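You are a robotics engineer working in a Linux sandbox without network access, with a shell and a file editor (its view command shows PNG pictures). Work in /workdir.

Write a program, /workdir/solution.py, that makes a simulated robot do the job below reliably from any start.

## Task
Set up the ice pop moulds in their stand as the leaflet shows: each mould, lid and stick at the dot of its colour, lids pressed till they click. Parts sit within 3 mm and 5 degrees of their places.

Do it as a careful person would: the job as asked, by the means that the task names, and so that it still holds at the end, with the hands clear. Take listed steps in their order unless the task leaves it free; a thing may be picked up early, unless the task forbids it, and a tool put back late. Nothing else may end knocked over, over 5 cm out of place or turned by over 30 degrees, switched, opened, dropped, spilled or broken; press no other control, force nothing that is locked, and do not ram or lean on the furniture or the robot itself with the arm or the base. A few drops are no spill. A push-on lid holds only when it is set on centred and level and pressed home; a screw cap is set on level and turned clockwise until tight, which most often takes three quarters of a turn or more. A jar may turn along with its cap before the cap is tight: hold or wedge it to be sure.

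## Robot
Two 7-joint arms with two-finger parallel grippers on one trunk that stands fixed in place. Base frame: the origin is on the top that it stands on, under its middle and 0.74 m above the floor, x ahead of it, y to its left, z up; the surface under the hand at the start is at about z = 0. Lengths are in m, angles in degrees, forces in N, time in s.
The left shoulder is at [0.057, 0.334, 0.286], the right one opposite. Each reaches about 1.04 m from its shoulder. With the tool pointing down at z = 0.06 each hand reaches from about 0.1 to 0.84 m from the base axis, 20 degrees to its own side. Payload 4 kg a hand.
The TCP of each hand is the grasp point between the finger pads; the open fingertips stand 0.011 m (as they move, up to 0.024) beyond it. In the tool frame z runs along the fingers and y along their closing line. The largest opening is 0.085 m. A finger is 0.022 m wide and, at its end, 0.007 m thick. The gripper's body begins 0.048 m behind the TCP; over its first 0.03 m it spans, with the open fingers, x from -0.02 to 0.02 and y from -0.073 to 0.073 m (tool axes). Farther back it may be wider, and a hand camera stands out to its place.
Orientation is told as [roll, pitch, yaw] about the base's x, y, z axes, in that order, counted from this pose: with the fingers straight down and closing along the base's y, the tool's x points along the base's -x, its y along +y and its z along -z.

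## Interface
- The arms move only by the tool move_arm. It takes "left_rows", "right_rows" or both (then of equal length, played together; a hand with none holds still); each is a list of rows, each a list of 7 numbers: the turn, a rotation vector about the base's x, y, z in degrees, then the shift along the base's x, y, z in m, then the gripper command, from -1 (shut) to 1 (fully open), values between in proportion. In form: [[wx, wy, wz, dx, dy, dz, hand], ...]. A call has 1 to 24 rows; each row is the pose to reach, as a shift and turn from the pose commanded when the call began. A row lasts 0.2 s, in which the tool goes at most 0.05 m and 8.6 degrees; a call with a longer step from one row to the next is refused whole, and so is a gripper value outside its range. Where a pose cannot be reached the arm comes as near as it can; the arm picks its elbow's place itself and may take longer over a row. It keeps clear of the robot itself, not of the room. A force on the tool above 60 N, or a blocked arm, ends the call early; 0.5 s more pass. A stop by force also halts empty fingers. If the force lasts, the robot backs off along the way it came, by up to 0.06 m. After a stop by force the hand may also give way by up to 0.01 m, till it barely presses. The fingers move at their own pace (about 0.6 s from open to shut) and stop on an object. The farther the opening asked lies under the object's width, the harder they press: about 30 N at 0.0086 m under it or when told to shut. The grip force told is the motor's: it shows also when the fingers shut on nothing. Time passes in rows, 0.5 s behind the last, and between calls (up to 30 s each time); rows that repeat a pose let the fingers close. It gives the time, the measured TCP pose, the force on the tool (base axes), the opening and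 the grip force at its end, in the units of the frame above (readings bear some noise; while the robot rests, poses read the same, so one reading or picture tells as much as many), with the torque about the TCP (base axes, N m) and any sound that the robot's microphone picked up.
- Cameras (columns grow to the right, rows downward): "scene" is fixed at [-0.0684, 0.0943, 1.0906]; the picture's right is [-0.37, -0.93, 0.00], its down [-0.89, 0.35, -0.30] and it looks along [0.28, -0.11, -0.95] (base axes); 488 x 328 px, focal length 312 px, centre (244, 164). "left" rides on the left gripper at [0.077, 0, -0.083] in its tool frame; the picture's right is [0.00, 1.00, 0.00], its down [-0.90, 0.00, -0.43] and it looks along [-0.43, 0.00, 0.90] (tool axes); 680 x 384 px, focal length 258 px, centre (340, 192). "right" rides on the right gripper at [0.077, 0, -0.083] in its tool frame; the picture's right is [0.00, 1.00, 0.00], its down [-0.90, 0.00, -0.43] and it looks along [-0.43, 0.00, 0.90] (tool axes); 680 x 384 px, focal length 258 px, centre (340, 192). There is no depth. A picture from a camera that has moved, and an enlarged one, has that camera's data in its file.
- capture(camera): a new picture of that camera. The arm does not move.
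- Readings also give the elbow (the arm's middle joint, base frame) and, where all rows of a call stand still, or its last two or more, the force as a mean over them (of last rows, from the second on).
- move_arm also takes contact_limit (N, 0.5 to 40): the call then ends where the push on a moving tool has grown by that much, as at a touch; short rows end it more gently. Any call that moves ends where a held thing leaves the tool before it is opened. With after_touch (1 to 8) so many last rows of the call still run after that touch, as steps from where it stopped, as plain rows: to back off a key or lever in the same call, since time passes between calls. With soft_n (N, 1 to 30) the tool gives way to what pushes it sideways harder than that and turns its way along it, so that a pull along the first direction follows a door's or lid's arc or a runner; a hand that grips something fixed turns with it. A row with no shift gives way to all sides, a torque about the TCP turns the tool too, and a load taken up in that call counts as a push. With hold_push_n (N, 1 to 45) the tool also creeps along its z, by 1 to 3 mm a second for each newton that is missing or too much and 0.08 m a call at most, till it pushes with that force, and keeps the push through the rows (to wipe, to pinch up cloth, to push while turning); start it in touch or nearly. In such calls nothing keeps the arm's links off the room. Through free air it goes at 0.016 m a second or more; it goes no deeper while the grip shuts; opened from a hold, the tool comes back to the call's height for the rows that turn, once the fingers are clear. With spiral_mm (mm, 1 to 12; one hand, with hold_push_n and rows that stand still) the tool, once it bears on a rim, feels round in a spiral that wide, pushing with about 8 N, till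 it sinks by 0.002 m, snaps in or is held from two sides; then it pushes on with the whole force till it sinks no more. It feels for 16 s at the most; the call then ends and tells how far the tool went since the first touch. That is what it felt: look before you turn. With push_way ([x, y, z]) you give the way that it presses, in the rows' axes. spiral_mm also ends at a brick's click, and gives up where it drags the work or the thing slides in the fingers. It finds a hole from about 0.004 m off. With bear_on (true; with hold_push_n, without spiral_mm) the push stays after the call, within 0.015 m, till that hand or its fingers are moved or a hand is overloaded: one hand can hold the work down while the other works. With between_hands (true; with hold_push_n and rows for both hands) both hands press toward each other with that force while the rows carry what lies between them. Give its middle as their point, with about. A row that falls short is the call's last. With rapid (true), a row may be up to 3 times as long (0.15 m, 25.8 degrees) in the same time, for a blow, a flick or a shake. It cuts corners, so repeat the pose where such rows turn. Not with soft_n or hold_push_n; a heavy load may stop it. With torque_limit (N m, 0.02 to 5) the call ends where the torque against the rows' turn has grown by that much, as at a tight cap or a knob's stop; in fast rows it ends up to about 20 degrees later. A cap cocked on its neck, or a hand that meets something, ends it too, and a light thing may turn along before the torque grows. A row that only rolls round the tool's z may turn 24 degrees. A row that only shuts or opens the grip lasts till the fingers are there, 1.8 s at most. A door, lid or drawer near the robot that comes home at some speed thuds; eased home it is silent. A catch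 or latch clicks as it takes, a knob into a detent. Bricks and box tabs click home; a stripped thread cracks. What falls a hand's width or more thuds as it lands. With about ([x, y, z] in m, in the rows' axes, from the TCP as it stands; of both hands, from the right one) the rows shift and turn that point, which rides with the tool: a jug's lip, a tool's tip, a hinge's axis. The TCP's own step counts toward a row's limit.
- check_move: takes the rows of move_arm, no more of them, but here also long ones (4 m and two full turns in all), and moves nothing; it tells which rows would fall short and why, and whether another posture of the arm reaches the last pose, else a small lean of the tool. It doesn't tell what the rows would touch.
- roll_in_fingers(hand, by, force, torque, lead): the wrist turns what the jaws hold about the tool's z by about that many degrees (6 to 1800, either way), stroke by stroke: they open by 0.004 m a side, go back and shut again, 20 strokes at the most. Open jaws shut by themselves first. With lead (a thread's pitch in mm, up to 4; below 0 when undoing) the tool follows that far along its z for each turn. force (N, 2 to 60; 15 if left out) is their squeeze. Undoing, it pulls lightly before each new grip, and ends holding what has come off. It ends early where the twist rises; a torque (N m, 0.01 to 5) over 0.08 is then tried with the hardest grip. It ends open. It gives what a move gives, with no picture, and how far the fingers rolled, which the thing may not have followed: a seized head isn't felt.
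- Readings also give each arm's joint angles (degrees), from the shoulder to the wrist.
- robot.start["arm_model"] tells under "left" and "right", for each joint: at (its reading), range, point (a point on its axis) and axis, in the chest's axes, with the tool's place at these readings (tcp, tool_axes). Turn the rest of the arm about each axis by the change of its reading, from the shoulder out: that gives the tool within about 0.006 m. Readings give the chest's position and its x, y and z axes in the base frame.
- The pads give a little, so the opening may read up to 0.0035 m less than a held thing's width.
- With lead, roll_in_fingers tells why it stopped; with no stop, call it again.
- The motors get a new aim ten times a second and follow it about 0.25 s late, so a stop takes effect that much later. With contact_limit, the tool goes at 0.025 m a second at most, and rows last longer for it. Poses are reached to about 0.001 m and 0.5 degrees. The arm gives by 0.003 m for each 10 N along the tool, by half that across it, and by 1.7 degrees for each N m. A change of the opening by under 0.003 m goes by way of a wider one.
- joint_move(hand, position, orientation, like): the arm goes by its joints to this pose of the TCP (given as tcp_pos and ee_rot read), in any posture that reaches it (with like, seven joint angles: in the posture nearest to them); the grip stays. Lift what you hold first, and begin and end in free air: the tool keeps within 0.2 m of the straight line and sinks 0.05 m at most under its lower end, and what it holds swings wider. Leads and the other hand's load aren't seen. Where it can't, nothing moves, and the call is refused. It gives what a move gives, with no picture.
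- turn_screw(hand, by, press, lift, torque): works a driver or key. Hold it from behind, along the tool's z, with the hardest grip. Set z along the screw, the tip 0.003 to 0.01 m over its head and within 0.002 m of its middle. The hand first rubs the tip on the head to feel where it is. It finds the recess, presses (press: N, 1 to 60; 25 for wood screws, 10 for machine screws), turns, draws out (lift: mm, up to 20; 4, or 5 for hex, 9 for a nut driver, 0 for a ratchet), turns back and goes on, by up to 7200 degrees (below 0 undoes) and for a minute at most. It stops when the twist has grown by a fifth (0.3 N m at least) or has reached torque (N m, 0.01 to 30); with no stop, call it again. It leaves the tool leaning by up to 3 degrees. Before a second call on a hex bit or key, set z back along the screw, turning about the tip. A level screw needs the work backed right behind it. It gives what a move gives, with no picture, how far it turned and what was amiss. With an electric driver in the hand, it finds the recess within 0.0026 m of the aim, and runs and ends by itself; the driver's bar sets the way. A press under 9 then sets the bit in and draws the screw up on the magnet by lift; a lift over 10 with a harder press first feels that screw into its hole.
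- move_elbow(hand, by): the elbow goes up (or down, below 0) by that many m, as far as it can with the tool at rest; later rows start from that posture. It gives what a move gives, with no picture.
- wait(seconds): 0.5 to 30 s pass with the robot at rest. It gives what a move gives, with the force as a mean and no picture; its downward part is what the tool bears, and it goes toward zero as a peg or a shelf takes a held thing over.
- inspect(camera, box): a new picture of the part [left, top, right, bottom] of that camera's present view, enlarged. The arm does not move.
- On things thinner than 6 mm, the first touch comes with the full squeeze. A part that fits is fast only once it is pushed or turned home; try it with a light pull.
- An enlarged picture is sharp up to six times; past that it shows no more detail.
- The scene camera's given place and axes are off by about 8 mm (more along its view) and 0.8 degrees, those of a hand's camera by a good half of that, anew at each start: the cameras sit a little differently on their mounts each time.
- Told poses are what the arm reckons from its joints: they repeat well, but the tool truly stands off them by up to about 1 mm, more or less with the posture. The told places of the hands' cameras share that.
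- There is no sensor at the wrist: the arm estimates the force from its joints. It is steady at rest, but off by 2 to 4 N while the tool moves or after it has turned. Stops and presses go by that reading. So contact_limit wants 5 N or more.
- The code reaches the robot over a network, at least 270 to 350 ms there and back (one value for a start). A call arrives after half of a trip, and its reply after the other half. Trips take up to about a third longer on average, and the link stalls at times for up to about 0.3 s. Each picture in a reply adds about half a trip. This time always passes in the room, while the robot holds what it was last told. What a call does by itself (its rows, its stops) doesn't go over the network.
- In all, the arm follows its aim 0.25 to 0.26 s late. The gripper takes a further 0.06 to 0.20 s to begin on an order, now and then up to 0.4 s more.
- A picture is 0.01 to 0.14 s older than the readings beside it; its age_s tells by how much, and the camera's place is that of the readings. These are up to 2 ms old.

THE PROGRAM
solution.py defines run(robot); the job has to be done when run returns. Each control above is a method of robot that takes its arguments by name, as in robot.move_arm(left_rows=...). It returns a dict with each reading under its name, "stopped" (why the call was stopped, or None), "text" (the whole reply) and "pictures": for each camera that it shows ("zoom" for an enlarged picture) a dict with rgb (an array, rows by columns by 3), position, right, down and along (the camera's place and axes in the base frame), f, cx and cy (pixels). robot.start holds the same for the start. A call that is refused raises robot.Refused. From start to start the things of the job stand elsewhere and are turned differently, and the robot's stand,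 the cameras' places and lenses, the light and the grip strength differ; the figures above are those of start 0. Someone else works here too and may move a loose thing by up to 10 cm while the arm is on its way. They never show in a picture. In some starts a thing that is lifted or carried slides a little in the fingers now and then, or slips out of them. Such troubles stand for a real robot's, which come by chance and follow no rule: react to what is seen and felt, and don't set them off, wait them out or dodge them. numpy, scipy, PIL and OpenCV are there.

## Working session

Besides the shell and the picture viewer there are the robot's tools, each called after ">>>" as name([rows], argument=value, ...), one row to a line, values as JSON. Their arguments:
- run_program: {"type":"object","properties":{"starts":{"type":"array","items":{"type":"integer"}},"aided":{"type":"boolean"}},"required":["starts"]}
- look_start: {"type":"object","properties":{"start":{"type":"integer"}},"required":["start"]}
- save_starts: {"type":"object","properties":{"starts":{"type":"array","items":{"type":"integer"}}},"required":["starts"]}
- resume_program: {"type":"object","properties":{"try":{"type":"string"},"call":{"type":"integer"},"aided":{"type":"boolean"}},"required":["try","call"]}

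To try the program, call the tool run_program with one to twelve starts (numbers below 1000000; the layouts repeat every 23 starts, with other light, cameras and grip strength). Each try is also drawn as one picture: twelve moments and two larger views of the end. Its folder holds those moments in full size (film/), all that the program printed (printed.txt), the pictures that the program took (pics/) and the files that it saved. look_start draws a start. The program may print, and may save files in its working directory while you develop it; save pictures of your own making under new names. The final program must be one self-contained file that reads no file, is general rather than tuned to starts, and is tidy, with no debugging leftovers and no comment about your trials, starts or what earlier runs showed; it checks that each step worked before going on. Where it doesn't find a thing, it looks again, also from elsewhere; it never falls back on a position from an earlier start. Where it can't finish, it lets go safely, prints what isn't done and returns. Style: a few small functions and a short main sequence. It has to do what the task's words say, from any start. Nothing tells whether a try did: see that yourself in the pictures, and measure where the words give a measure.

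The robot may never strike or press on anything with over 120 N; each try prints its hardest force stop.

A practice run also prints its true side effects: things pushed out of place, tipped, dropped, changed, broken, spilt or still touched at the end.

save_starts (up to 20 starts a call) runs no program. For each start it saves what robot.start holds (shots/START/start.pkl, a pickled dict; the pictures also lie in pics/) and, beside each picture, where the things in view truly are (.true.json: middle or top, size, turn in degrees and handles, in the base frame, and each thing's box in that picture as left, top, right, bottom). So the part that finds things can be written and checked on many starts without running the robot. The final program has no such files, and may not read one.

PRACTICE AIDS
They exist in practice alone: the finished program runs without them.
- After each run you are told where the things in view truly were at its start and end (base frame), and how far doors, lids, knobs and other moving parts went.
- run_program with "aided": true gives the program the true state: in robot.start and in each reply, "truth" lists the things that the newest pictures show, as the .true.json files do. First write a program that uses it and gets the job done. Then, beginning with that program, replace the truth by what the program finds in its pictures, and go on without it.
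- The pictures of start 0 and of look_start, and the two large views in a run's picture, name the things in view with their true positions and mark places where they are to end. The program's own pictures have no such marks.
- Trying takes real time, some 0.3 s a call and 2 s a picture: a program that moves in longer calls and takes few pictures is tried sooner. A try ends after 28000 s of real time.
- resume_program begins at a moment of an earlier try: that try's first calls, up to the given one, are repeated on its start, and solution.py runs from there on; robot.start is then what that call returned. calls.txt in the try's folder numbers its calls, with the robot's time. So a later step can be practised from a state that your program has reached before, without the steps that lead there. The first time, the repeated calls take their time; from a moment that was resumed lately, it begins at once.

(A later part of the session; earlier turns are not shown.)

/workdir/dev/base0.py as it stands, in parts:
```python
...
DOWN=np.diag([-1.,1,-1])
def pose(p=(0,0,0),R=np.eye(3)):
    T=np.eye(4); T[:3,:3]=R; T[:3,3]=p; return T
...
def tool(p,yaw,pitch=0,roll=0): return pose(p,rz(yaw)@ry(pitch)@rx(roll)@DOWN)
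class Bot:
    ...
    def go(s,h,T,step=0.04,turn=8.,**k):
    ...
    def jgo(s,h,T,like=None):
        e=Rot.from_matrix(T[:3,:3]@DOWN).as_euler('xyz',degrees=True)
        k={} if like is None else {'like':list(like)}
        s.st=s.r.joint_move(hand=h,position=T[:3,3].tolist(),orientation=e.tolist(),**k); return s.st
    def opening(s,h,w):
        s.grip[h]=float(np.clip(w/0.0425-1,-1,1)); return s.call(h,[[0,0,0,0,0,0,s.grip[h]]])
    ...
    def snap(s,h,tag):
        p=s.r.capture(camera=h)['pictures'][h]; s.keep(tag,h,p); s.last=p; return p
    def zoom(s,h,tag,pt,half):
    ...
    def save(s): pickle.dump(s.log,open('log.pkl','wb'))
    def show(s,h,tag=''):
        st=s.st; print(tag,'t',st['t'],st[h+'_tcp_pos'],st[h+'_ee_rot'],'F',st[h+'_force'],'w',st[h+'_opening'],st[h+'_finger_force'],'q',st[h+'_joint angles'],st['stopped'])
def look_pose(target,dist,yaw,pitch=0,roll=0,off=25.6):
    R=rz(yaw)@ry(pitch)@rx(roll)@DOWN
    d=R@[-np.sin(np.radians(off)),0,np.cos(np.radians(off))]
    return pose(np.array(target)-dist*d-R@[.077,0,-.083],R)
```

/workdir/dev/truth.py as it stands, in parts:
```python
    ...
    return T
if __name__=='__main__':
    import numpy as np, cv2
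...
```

>>> run_program(starts=[0])

```text
start 0: the program ran to its end; ended at 52 s after 60 calls; force stops 0; side effects: none; picture: runs/005_start0/film.png
truly, at the start (base frame, m): mould stand middle [0.278, -0.103, 0.043], turned -93.0 degrees; slotted plate middle [0.396, -0.109, 0.005], turned -86.0 degrees; red mould middle [0.348, 0.111, 0.042], turned -174.0 degrees; red stick middle [0.463, -0.512, 0.06], turned -86.0 degrees; orange mould middle [0.267, 0.164, 0.042], turned 15.0 degrees; orange stick middle [0.458, -0.438, 0.06], turned -86.0 degrees; yellow mould middle [0.348, 0.281, 0.042], turned -107.0 degrees; yellow stick middle [0.466, -0.546, 0.06], turned -86.0 degrees; green mould middle [0.101, 0.127, 0.042], turned 60.0 degrees; green stick middle [0.452, -0.365, 0.06], turned -86.0 degrees; blue mould middle [0.433, 0.174, 0.042], turned -145.0 degrees; blue stick middle [0.46, -0.475, 0.06], turned -86.0 degrees; purple mould middle [0.195, 0.234, 0.042], turned 128.0 degrees; purple stick middle [0.455, -0.402, 0.06], turned -86.0 degrees; red lid middle [0.235, -0.488, 0.011], turned 80.0 degrees; orange lid middle [0.378, -0.505, 0.011], turned -59.0 degrees
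truly, at the end (base frame, m): mould stand middle [0.278, -0.103, 0.043], turned -93.0 degrees; slotted plate middle [0.396, -0.109, 0.005], turned -86.0 degrees; red mould middle [0.348, 0.111, 0.042], turned -174.0 degrees; orange mould middle [0.267, 0.164, 0.042], turned 15.0 degrees; yellow mould middle [0.348, 0.281, 0.042], turned -107.0 degrees; green mould middle [0.101, 0.127, 0.042], turned 60.0 degrees; green stick middle [0.452, -0.365, 0.06], turned -86.0 degrees; blue mould middle [0.433, 0.174, 0.042], turned -145.0 degrees; purple mould middle [0.195, 0.234, 0.042], turned 128.0 degrees; red lid middle [0.235, -0.488, 0.011], turned 80.0 degrees; orange lid middle [0.378, -0.505, 0.011], turned -59.0 degrees; yellow lid middle [0.198, -0.312, 0.011], turned 57.0 degrees; green lid middle [0.249, -0.402, 0.011], turned -95.0 degrees; blue lid middle [0.135, -0.443, 0.011], turned -113.0 degrees; purple lid middle [0.45, -0.307, 0.011], turned -82.0 degrees; stick block middle [0.459, -0.456, 0.019], turned -86.0 degrees
 t 2.4 [0.3503, 0.5001, 0.3498] [-0.2, -0.2, -30.1] F [0.5, -0.8, 1.0] w 0.0852 0.1 q [-78.0, 55.1, -121.7, 93.6, 49.1, 113.0, 175.6] None
[ 0.4059 -0.1257  0.2647] t 4.2 [0.4059, -0.1264, 0.2641] [0.0, 10.2, -20.0] F [-0.5, -0.7, 0.1] w 0.0852 0.1 q [-12.6, 32.0, -60.2, 89.4, 18.5, 78.8, 111.1] None
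[ 0.3673 -0.1217  0.2104] t 8.7 [0.3669, -0.1218, 0.2109] [0.0, -0.1, -60.3] F [-0.5, -0.3, -1.0] w 0.0852 0.0 q [-1.7, 21.4, -47.3, 107.1, 18.2, 59.3, 66.6] None
refused postL [268, 0, 448, -21] -21 is not a number from 0 to 384
[ 0.36   -0.1919  0.1729] t 12.8 [0.3602, -0.1914, 0.1732] [0.3, 20.0, -89.6] F [-1.3, 0.1, -1.7] w 0.0852 0.0 q [-35.1, 19.7, -51.2, 124.2, -6.6, 38.3, 81.6] None
refused postL [173, 0, 323, 0] the box must be [left, top, right, bottom]
[ 0.3065 -0.0723  0.2411] t 17.9 [0.3072, -0.0724, 0.2413] [14.8, 0.0, -130.4] F [-2.3, -3.1, -4.4] w 0.0852 0.1 q [39.3, 13.7, -23.7, 107.1, 22.0, 65.4, -23.0] None
[ 0.3111 -0.109   0.2647] t 22.8 [0.3106, -0.1089, 0.2644] [0.1, 10.2, -179.7] F [-1.4, -0.5, -3.1] w 0.0852 0.1 q [32.7, 2.3, -16.1, 113.7, 9.9, 57.8, -53.3] None
[ 0.2443 -0.109   0.243 ] t 26.9 [0.2435, -0.1092, 0.2433] [0.0, 25.1, 180.0] F [-0.6, -2.6, -2.4] w 0.0852 0.0 q [36.1, -3.9, -37.2, 128.3, 28.3, 50.9, -90.8] None
[ 0.3071 -0.1425  0.2316] t 31.8 [0.308, -0.1425, 0.2309] [-15.0, -0.2, 130.0] F [-2.5, 0.7, -1.8] w 0.0852 0.1 q [20.4, -3.8, -14.1, 127.6, -3.8, 41.2, -82.1] None
[ 0.36   -0.0415  0.1795] t 36.8 [0.3597, -0.0411, 0.1793] [-0.2, 15.1, 89.8] F [-1.6, -3.0, -2.3] w 0.0852 0.0 q [46.7, 30.5, -6.4, 92.6, 13.4, 69.6, -148.7] None
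time 53.952622175216675
open t 44.0 [0.2997, -0.2997, 0.3006] [0.1, -0.1, -179.9] F [-1.3, -0.3, -2.9] w 0.0852 0.1 q [22.3, -8.6, 13.0, 115.4, 2.1, 73.0, -10.0] None
open t 45.9 [0.2997, -0.2997, 0.3006] [0.1, -0.1, -179.9] F [-1.3, -0.3, -2.9] w 0.0605 0.0 q [22.3, -8.6, 13.0, 115.4, 2.1, 73.0, -10.0] None
open t 47.7 [0.2997, -0.2997, 0.3006] [0.1, -0.1, -179.9] F [-1.3, -0.3, -2.8] w 0.0404 0.0 q [22.3, -8.6, 13.0, 115.4, 2.1, 73.0, -10.0] None
open t 49.7 [0.2997, -0.2997, 0.3006] [0.1, -0.1, -179.9] F [-1.4, -0.4, -2.9] w 0.0204 0.0 q [22.3, -8.6, 13.0, 115.4, 2.1, 73.0, -10.0] None
open t 51.5 [0.2997, -0.2997, 0.3006] [0.1, -0.1, -179.9] F [-1.5, -0.5, -2.9] w 0.0 23.1 q [22.3, -8.6, 13.0, 115.4, 2.1, 73.0, -10.0] None
time 67.68030118942261
```

```bash
ls /workdir/runs
```

```text
002_start1
004_start0
005_start0
```

```bash
cd /workdir; ls runs/005_start0; cat > dev/view.py <<'E'
import pickle,sys,cv2,numpy as np
def sheet(ims,cols,out,scale=1.0,labels=None):
    h=max(i.shape[0] for i in ims); w=max(i.shape[1] for i in ims)
    T=[]
    for k,i in enumerate(ims):
        t=np.zeros((h,w,3),np.uint8); t[:i.shape[0],:i.shape[1]]=i
        if labels: cv2.putText(t,str(labels[k]),(5,22),0,.7,(255,255,0),2)
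        T.append(t)
    while len(T)%cols: T.append(np.zeros((h,w,3),np.uint8))
    im=np.vstack([np.hstack(T[i:i+cols]) for i in range(0,len(T),cols)])
    if scale!=1: im=cv2.resize(im,None,fx=scale,fy=scale,interpolation=cv2.INTER_AREA if scale<1 else cv2.INTER_CUBIC)
    cv2.imwrite(out,im[...,::-1])
if __name__=='__main__':
    L=pickle.load(open(sys.argv[1]+'/log.pkl','rb'))
    idx=eval(sys.argv[2]); idx=[i for i in idx if i<len(L)]
    sheet([L[i]['pic']['rgb'] for i in idx],int(sys.argv[3]),'/workdir/dev/a.png',float(sys.argv[4]),[f"{i} {L[i]['tag']}" for i in idx])
    print(len(L))
E
python3 dev/view.py runs/005_start0 "[0,1,3,4,18,19,21,22,38,40,41,42]" 3 0.8
```

```text
calls.txt
film
film.png
log.pkl
pics
printed.txt
solution.py
43
```

View /workdir/dev/a.png

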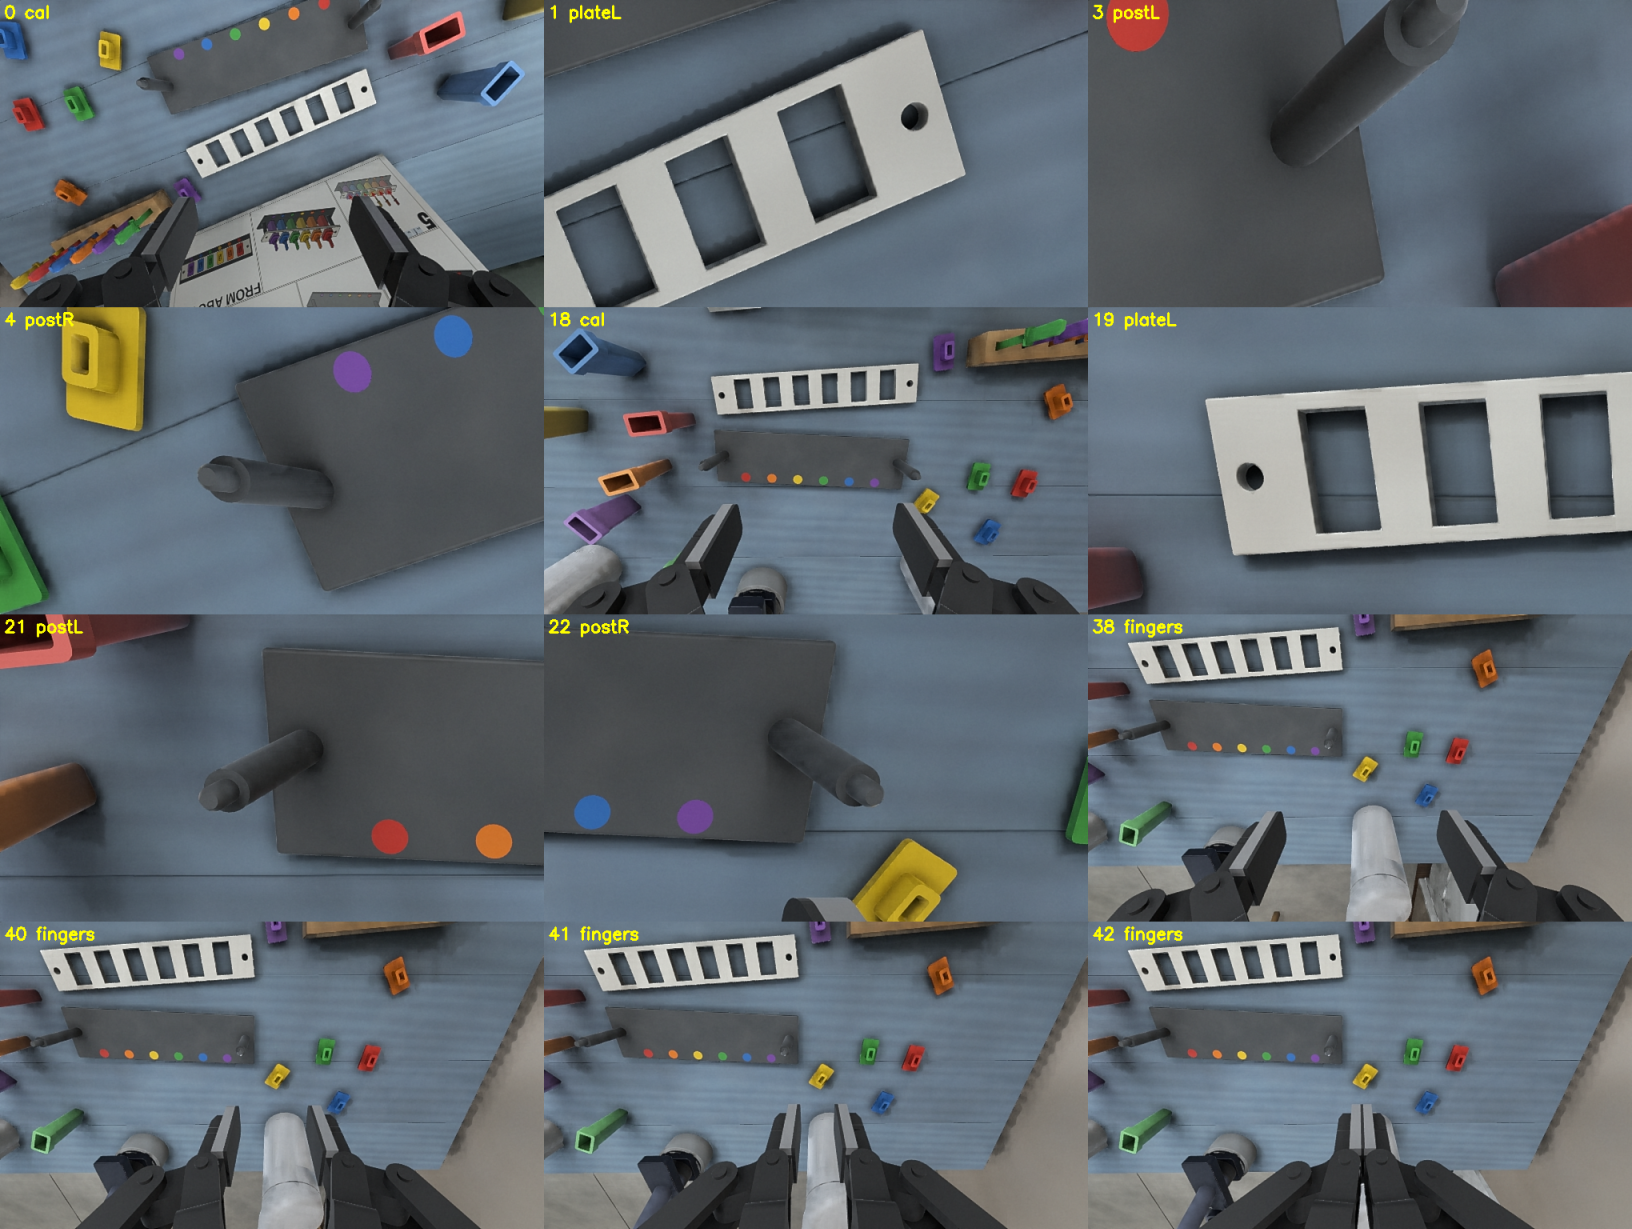

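```bash
cd /workdir; cat > dev/e2.py <<'E'
def run(robot):
    b=Bot(robot); t0=time.time()
    def pick(p,yaw,w,tag):
        h='right'
        b.go(h,tool((p[0],p[1],0.25),yaw)); b.opening(h,w)
        for dz in (0.1,0.03):
            b.go(h,tool((p[0],p[1],p[2]+dz),yaw)); b.zoom(h,tag+'_above',(p[0],p[1],p[2]-0.025),0.045)
        b.go(h,tool(p,yaw),contact_limit=10); b.show(h,'down'); b.opening(h,0); b.show(h,'grip')
        b.go(h,tool((p[0],p[1],0.25),yaw)); b.show(h,'up'); b.snap(h,tag+'_held')
    def display(tag,below,half,z):
        h='right'
        for yaw,pitch in ((-180,0),(-90,0),(-135,0),(-90,-35)):
            T=tool((0.36,-0.15,z),yaw,pitch); b.go(h,T); b.show(h,'disp')
            b.zoom('left',tag+'_side',T[:3,3]+T[:3,2]*below,half)
    def back(p,yaw,w):
        h='right'
        b.go(h,tool((p[0],p[1],0.28),yaw)); b.go(h,tool((p[0],p[1],p[2]+0.01),yaw));b.go(h,tool(p,yaw),contact_limit=10); b.opening(h,w); b.go(h,tool((p[0],p[1],0.25),yaw))
    try:
        b.go('right',tool((0.35,-0.45,0.3),-120))
        h='left'; P=(0.36,-0.109,0)
        b.jgo(h,tool((0.35,0.15,0.3),90),like=[-30,20,0,90,0,70,0]); b.show(h)
        for yaw,pitch,roll,dist in [(60,0,0,.3),(90,20,0,.28),(130,0,-15,.34),(180,15,0,.36),(230,0,15,.33),(260,10,0,.28)]:
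            T=look_pose(P,dist,yaw,pitch,roll,off=12); b.go(h,T); b.show(h,str(T[:3,3].round(4))); b.snap(h,'cal')
            b.zoom(h,'plateL',(0.39,0.0,0.009),0.06); b.zoom(h,'plateR',(0.403,-0.22,0.009),0.06)
        b.go(h,tool((0.36,0.1,0.3),150))
        b.jgo(h,tool((0.36,-0.01,0.253),90,90),like=[-10,30,0,120,0,70,0]); b.show(h)
        p=(0.378,-0.505,0.0365); pick(p,-149,0.045,'lid'); display('lid',0.015,0.035,0.355); back(p,-149,0.045)
        p=(0.458,-0.438,0.118); pick(p,-176,0.03,'stick'); display('stick',0.05,0.07,0.39)
        b.go('right',tool((0.36,-0.15,0.44),-180)); b.zoom('left','tip',(0.36,-0.15,0.335),0.02)
        b.go('right',tool((0.36,-0.15,0.44),-90)); b.zoom('left','tip',(0.36,-0.15,0.335),0.02)
        b.go('right',tool((0.36,-0.15,0.37),-90)); b.zoom('left','guard',(0.36,-0.15,0.335),0.03)
        b.go('right',tool((0.36,-0.15,0.37),-180)); b.zoom('left','guard',(0.36,-0.15,0.335),0.03)
        b.go('right',tool((p[0],p[1],0.28),-176)); b.go('right',tool((p[0],p[1],0.16),-176)); b.zoom('right','rack',(p[0],p[1],0.04),0.03)
        b.go('right',tool(p,-176),contact_limit=10); b.show('right','stick back'); b.opening('right',0.03); b.go('right',tool((p[0],p[1],0.28),-176))
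        b.go('left',tool((0.36,0.25,0.45),90,70)); b.show('left')
        b.go('right',tool((0.33,-0.05,0.28),-84)); 
        p=(0.348,0.111,0.094); pick(p,-84-90,0.07,'mould'); b.go('right',tool((0.36,-0.15,0.35),-180))
        b.go('left',tool((0.36,-0.01,0.253),90,90))
        display('mould',0.055,0.06,0.395)
    finally:
        b.save()
E
cat dev/base0.py dev/e2.py > solution.py
```

```text
(no output)
```

>>> run_program(starts=[0], aided=true)

```text
start 0: the program ran to its end; ended at 173 s after 105 calls; force stops 0; side effects: pops mould red is still touched; picture: runs/006_start0/film.png
truly, at the start (base frame, m): mould stand middle [0.278, -0.103, 0.043], turned -93.0 degrees; slotted plate middle [0.396, -0.109, 0.005], turned -86.0 degrees; red mould middle [0.348, 0.111, 0.042], turned -174.0 degrees; red stick middle [0.463, -0.512, 0.06], turned -86.0 degrees; orange mould middle [0.267, 0.164, 0.042], turned 15.0 degrees; orange stick middle [0.458, -0.438, 0.06], turned -86.0 degrees; yellow mould middle [0.348, 0.281, 0.042], turned -107.0 degrees; yellow stick middle [0.466, -0.546, 0.06], turned -86.0 degrees; green mould middle [0.101, 0.127, 0.042], turned 60.0 degrees; green stick middle [0.452, -0.365, 0.06], turned -86.0 degrees; blue mould middle [0.433, 0.174, 0.042], turned -145.0 degrees; blue stick middle [0.46, -0.475, 0.06], turned -86.0 degrees; purple mould middle [0.195, 0.234, 0.042], turned 128.0 degrees; purple stick middle [0.455, -0.402, 0.06], turned -86.0 degrees; red lid middle [0.235, -0.488, 0.011], turned 80.0 degrees; orange lid middle [0.378, -0.505, 0.011], turned -59.0 degrees
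truly, at the end (base frame, m): mould stand middle [0.278, -0.103, 0.043], turned -93.0 degrees; slotted plate middle [0.396, -0.109, 0.005], turned -86.0 degrees; red mould middle [0.36, -0.181, 0.352], turned -90.0 degrees; red stick middle [0.463, -0.512, 0.06], turned -85.0 degrees; orange mould middle [0.267, 0.164, 0.042], turned 15.0 degrees; orange stick middle [0.456, -0.435, 0.06], turned -85.0 degrees; yellow mould middle [0.348, 0.281, 0.042], turned -107.0 degrees; yellow stick middle [0.466, -0.546, 0.06], turned -85.0 degrees; green mould middle [0.101, 0.127, 0.042], turned 60.0 degrees; green stick middle [0.451, -0.365, 0.06], turned -85.0 degrees; blue mould middle [0.433, 0.174, 0.042], turned -145.0 degrees; blue stick middle [0.46, -0.475, 0.06], turned -85.0 degrees; purple mould middle [0.195, 0.234, 0.042], turned 128.0 degrees; purple stick middle [0.454, -0.402, 0.06], turned -85.0 degrees; red lid middle [0.235, -0.488, 0.011], turned 80.0 degrees; orange lid middle [0.378, -0.505, 0.011], turned -59.0 degrees
[-0.2, -0.1, -134.7] F [0.0, -0.1, -0.1] w 0.014 30.3 q [-22.7, 13.8, -66.6, 90.6, 12.5, 84.2, 0.6] None
disp t 69.8 [0.36, -0.1498, 0.3548] [0.1, -35.0, -90.1] F [1.3, 0.7, 1.0] w 0.014 29.8 q [18.5, 31.3, -53.6, 78.7, 36.7, 115.3, 20.5] None
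down t 89.7 [0.4584, -0.4382, 0.1192] [0.0, 0.1, -175.7] F [0.0, -0.6, 1.4] w 0.03 0.1 q [-29.4, 29.7, -19.8, 108.2, 13.9, 44.3, 6.3] None
grip t 91.1 [0.4582, -0.4382, 0.1192] [0.0, 0.1, -175.7] F [0.1, -0.4, 1.4] w 0.0064 28.8 q [-29.5, 29.7, -19.8, 108.3, 13.9, 44.2, 6.3] None
up t 93.5 [0.458, -0.4373, 0.2491] [0.0, 0.0, -176.2] F [-1.4, 0.9, 0.7] w 0.0064 29.9 q [-31.8, 19.1, -22.2, 96.2, 7.7, 66.3, 11.4] None
disp t 96.6 [0.3597, -0.1504, 0.3899] [0.2, 0.0, -179.8] F [-1.1, -1.3, 0.4] w 0.0064 29.1 q [-0.8, 7.1, -36.4, 85.2, 4.3, 89.2, -35.3] None
disp t 100.5 [0.3605, -0.1498, 0.39] [-0.3, 0.0, -90.2] F [-0.1, 0.7, 1.6] w 0.0064 29.2 q [-10.5, 9.0, -48.8, 84.7, 6.5, 89.6, 51.9] None
disp t 103.0 [0.3596, -0.1498, 0.3896] [0.0, 0.0, -135.0] F [-0.5, 0.6, 1.4] w 0.0064 28.9 q [-5.4, 7.6, -42.0, 85.2, 5.1, 89.2, 8.6] None
disp t 105.9 [0.3608, -0.15, 0.39] [0.1, -34.7, -89.8] F [1.3, 0.5, 1.5] w 0.0064 29.4 q [24.2, 26.7, -42.6, 73.8, 33.8, 117.2, 28.8] None
stick back t 127.3 [0.4573, -0.4373, 0.1186] [0.1, 0.1, -176.0] F [-1.1, -0.5, 4.7] w 0.0064 28.9 q [-19.8, 28.1, -6.3, 108.9, 4.5, 43.1, 15.0] None
 t 134.7 [0.3611, 0.25, 0.4505] [0.5, 69.8, 90.3] F [-0.6, -1.7, -2.6] w 0.0852 0.0 q [-84.9, 27.3, -71.5, 103.0, 138.5, -88.2, -69.5] None
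down t 149.7 [0.3478, 0.1115, 0.0939] [0.0, -0.1, -173.7] F [-0.7, 1.0, 0.9] w 0.0699 0.0 q [48.4, 43.0, -14.2, 86.2, 12.1, 52.3, -60.0] None
grip t 151.6 [0.3479, 0.1115, 0.0944] [-0.1, 0.0, -173.7] F [-0.9, 0.7, 0.7] w 0.0501 29.8 q [48.4, 43.0, -14.2, 86.2, 12.1, 52.3, -60.0] None
up t 154.0 [0.3486, 0.1106, 0.2479] [0.1, 0.1, -174.2] F [-0.7, 0.7, 0.3] w 0.0501 29.9 q [48.1, 33.3, -15.3, 73.0, 8.7, 74.9, -57.5] None
disp t 162.1 [0.3591, -0.1502, 0.3951] [0.0, -0.3, 179.8] F [-2.0, -0.6, -2.5] w 0.0501 29.8 q [22.2, 5.3, -9.5, 84.9, 0.7, 90.2, -31.8] None
disp t 165.8 [0.3604, -0.1496, 0.3953] [0.1, -0.1, -90.4] F [0.1, 0.1, 1.0] w 0.0501 29.9 q [17.0, 5.5, -15.6, 84.7, 1.6, 90.0, 57.1] None
disp t 168.4 [0.3597, -0.1501, 0.3943] [0.1, 0.3, -134.6] F [-0.7, 0.6, 0.0] w 0.0501 29.7 q [19.3, 5.1, -12.8, 85.3, 1.1, 89.5, 13.4] None
disp t 172.1 [0.3602, -0.1515, 0.3952] [-0.4, -35.0, -90.0] F [-0.2, 0.1, 0.5] w 0.0501 30.2 q [35.6, 23.2, -22.1, 73.1, 28.4, 114.5, 36.7] None
```

```bash
cd /workdir; python3 - <<'E'
import pickle
L=pickle.load(open('runs/006_start0/log.pkl','rb'))
print([(i,l['tag']) for i,l in enumerate(L) if i>16])
E
python3 dev/view.py runs/006_start0 "[19,20,21,22,23,24,26,27,28,29,32,33,34,35,36,38,39,40,41,43]" 3 0.8
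```

```text
[(17, 'plateR'), (18, 'lid_above'), (19, 'lid_above'), (20, 'lid_held'), (21, 'lid_side'), (22, 'lid_side'), (23, 'lid_side'), (24, 'lid_side'), (25, 'stick_above'), (26, 'stick_above'), (27, 'stick_held'), (28, 'stick_side'), (29, 'stick_side'), (30, 'stick_side'), (31, 'stick_side'), (32, 'tip'), (33, 'tip'), (34, 'guard'), (35, 'guard'), (36, 'rack'), (37, 'mould_above'), (38, 'mould_above'), (39, 'mould_held'), (40, 'mould_side'), (41, 'mould_side'), (42, 'mould_side'), (43, 'mould_side')]
44
```

View /workdir/dev/a.png

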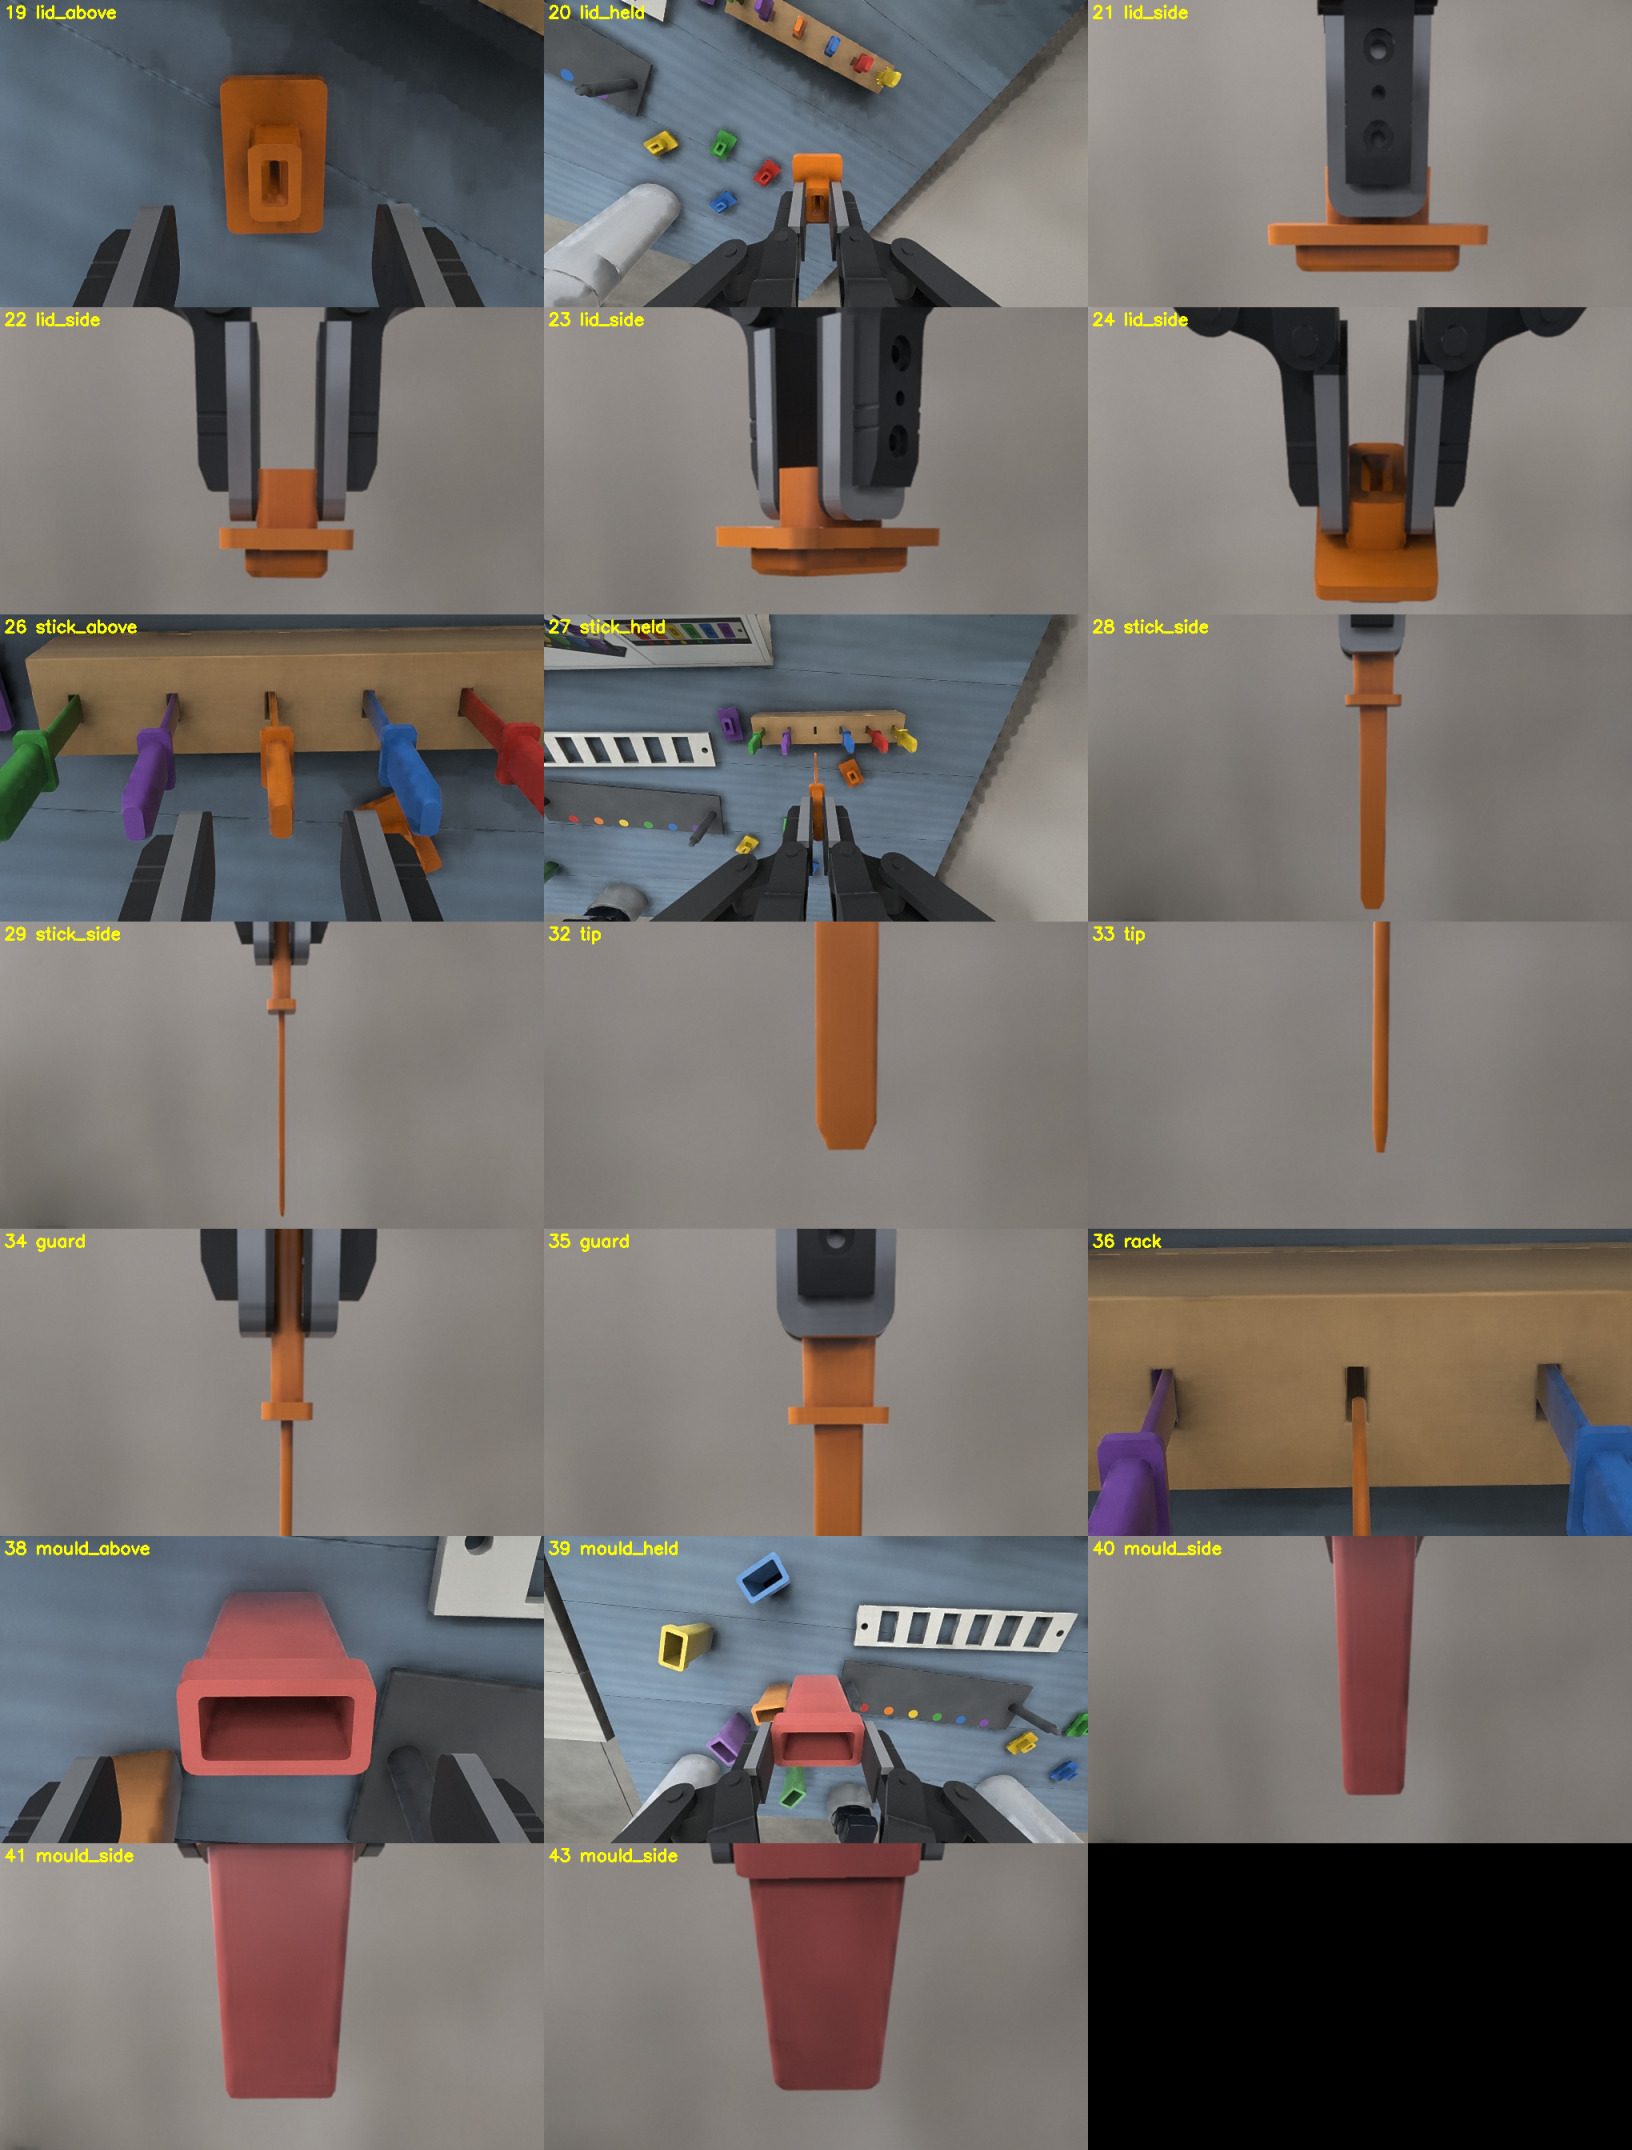

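```bash
cd /workdir; python3 - <<'E'
import pickle, numpy as np,sys
sys.path.insert(0,'dev')
from base0 import *
np.set_printoptions(precision=4,suppress=True,linewidth=150)
def cam(p): return pose(p['position'],np.array([p['right'],p['down'],p['along']]).T)
Ms=[]
for s in range(23):
    d=pickle.load(open(f'shots/{s}/start.pkl','rb'))
    for h in('left','right'):
        T=pose(d[h+'_tcp_pos'],Rot.from_euler('xyz',d[h+'_ee_rot'],degrees=True).as_matrix()@DOWN)
        Ms.append(np.linalg.inv(T)@cam(d['pictures'][h]))
Ms=np.array(Ms); print(Ms.mean(0)); print(Ms.std(0))
for r in ('005','006'):
    L=pickle.load(open(f'runs/{r}_start0/log.pkl','rb'))
    Ms=np.array([np.linalg.inv(l['T'][l['cam']])@cam(l['pic']) for l in L]); print(Ms.mean(0)[:3]); print(Ms.std(0)[:3,3])
for l in L[:7]: print(cam(l['pic'])[:3,3], cam(l['pic'])[:3,2], l['pic']['f'],l['pic']['cx'],l['pic']['cy'])
for s in (0,1,15):
    d=pickle.load(open(f'shots/{s}/start.pkl','rb'))
    for h in('left','right'):
        m=d['arm_model'][h]; P=np.array(m['point']); print(h,P[0],m['axis'][0],np.linalg.norm(np.diff(P,axis=0),axis=1),np.linalg.norm(P[-1]-m['tcp']))
E
```

```text
[[ 0.0005 -0.9027 -0.4303  0.0769]
 [ 1.      0.0003  0.0005 -0.0001]
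 [-0.0003 -0.4303  0.9027 -0.0833]
 [ 0.      0.      0.      1.    ]]
[[0.0009 0.0004 0.0009 0.0006]
 [0.     0.0009 0.001  0.0006]
 [0.0011 0.0009 0.0004 0.0002]
 [0.     0.     0.     0.    ]]
[[ 0.0016 -0.9026 -0.4305  0.0771]
 [ 1.      0.0015  0.0007 -0.    ]
 [-0.     -0.4305  0.9026 -0.0832]]
[0.0004 0.0005 0.0006]
[[-0.0005 -0.9032 -0.4291  0.0769]
 [ 1.     -0.0002 -0.0008 -0.0002]
 [ 0.0006 -0.4291  0.9033 -0.0836]]
[0.0006 0.0003 0.0006]
[ 0.33   -0.1617  0.2938] [ 0.2108  0.3755 -0.9026] 257.9 340.0 192.0
[ 0.3301 -0.1617  0.2937] [ 0.2107  0.3755 -0.9025] 1053.7 258.3 94.0
[ 0.3301 -0.1617  0.2937] [ 0.2106  0.3756 -0.9025] 868.9 665.1 646.7
[ 0.3594 -0.07    0.2775] [ 0.0082  0.098  -0.9951] 257.9 340.0 192.0
[ 0.3594 -0.07    0.2775] [ 0.0082  0.0981 -0.9951] 876.6 433.5 54.4
[ 0.3594 -0.07    0.2775] [ 0.0083  0.0981 -0.9951] 1338.5 570.9 996.3
[ 0.3402 -0.2168  0.3217] [-0.098   0.4748 -0.8746] 257.9 340.0 192.0
left [ 0.06    0.33   -0.1283] [0.0, 0.0, -1.0] [0.1284 0.2106 0.2104 0.2086 0.1059 0.1675] 0.1420004577457411
right [ 0.06   -0.33   -0.1283] [0.0, 0.0, 1.0] [0.1284 0.2105 0.2105 0.2085 0.106  0.1675] 0.1420001760562289
left [ 0.06    0.33   -0.1283] [0.0, 0.0, -1.0] [0.1284 0.2106 0.2105 0.2086 0.1059 0.1675] 0.14200056337916409
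right [ 0.06   -0.33   -0.1283] [0.0, 0.0, 1.0] [0.1284 0.2105 0.2105 0.2086 0.1059 0.1674] 0.14210017593233304
left [ 0.06    0.33   -0.1283] [0.0, 0.0, -1.0] [0.1284 0.2104 0.2105 0.2085 0.106  0.1675] 0.14200007042251778
right [ 0.06   -0.33   -0.1283] [0.0, 0.0, 1.0] [0.1284 0.2106 0.2104 0.2085 0.1059 0.1674] 0.14210003518648404
```

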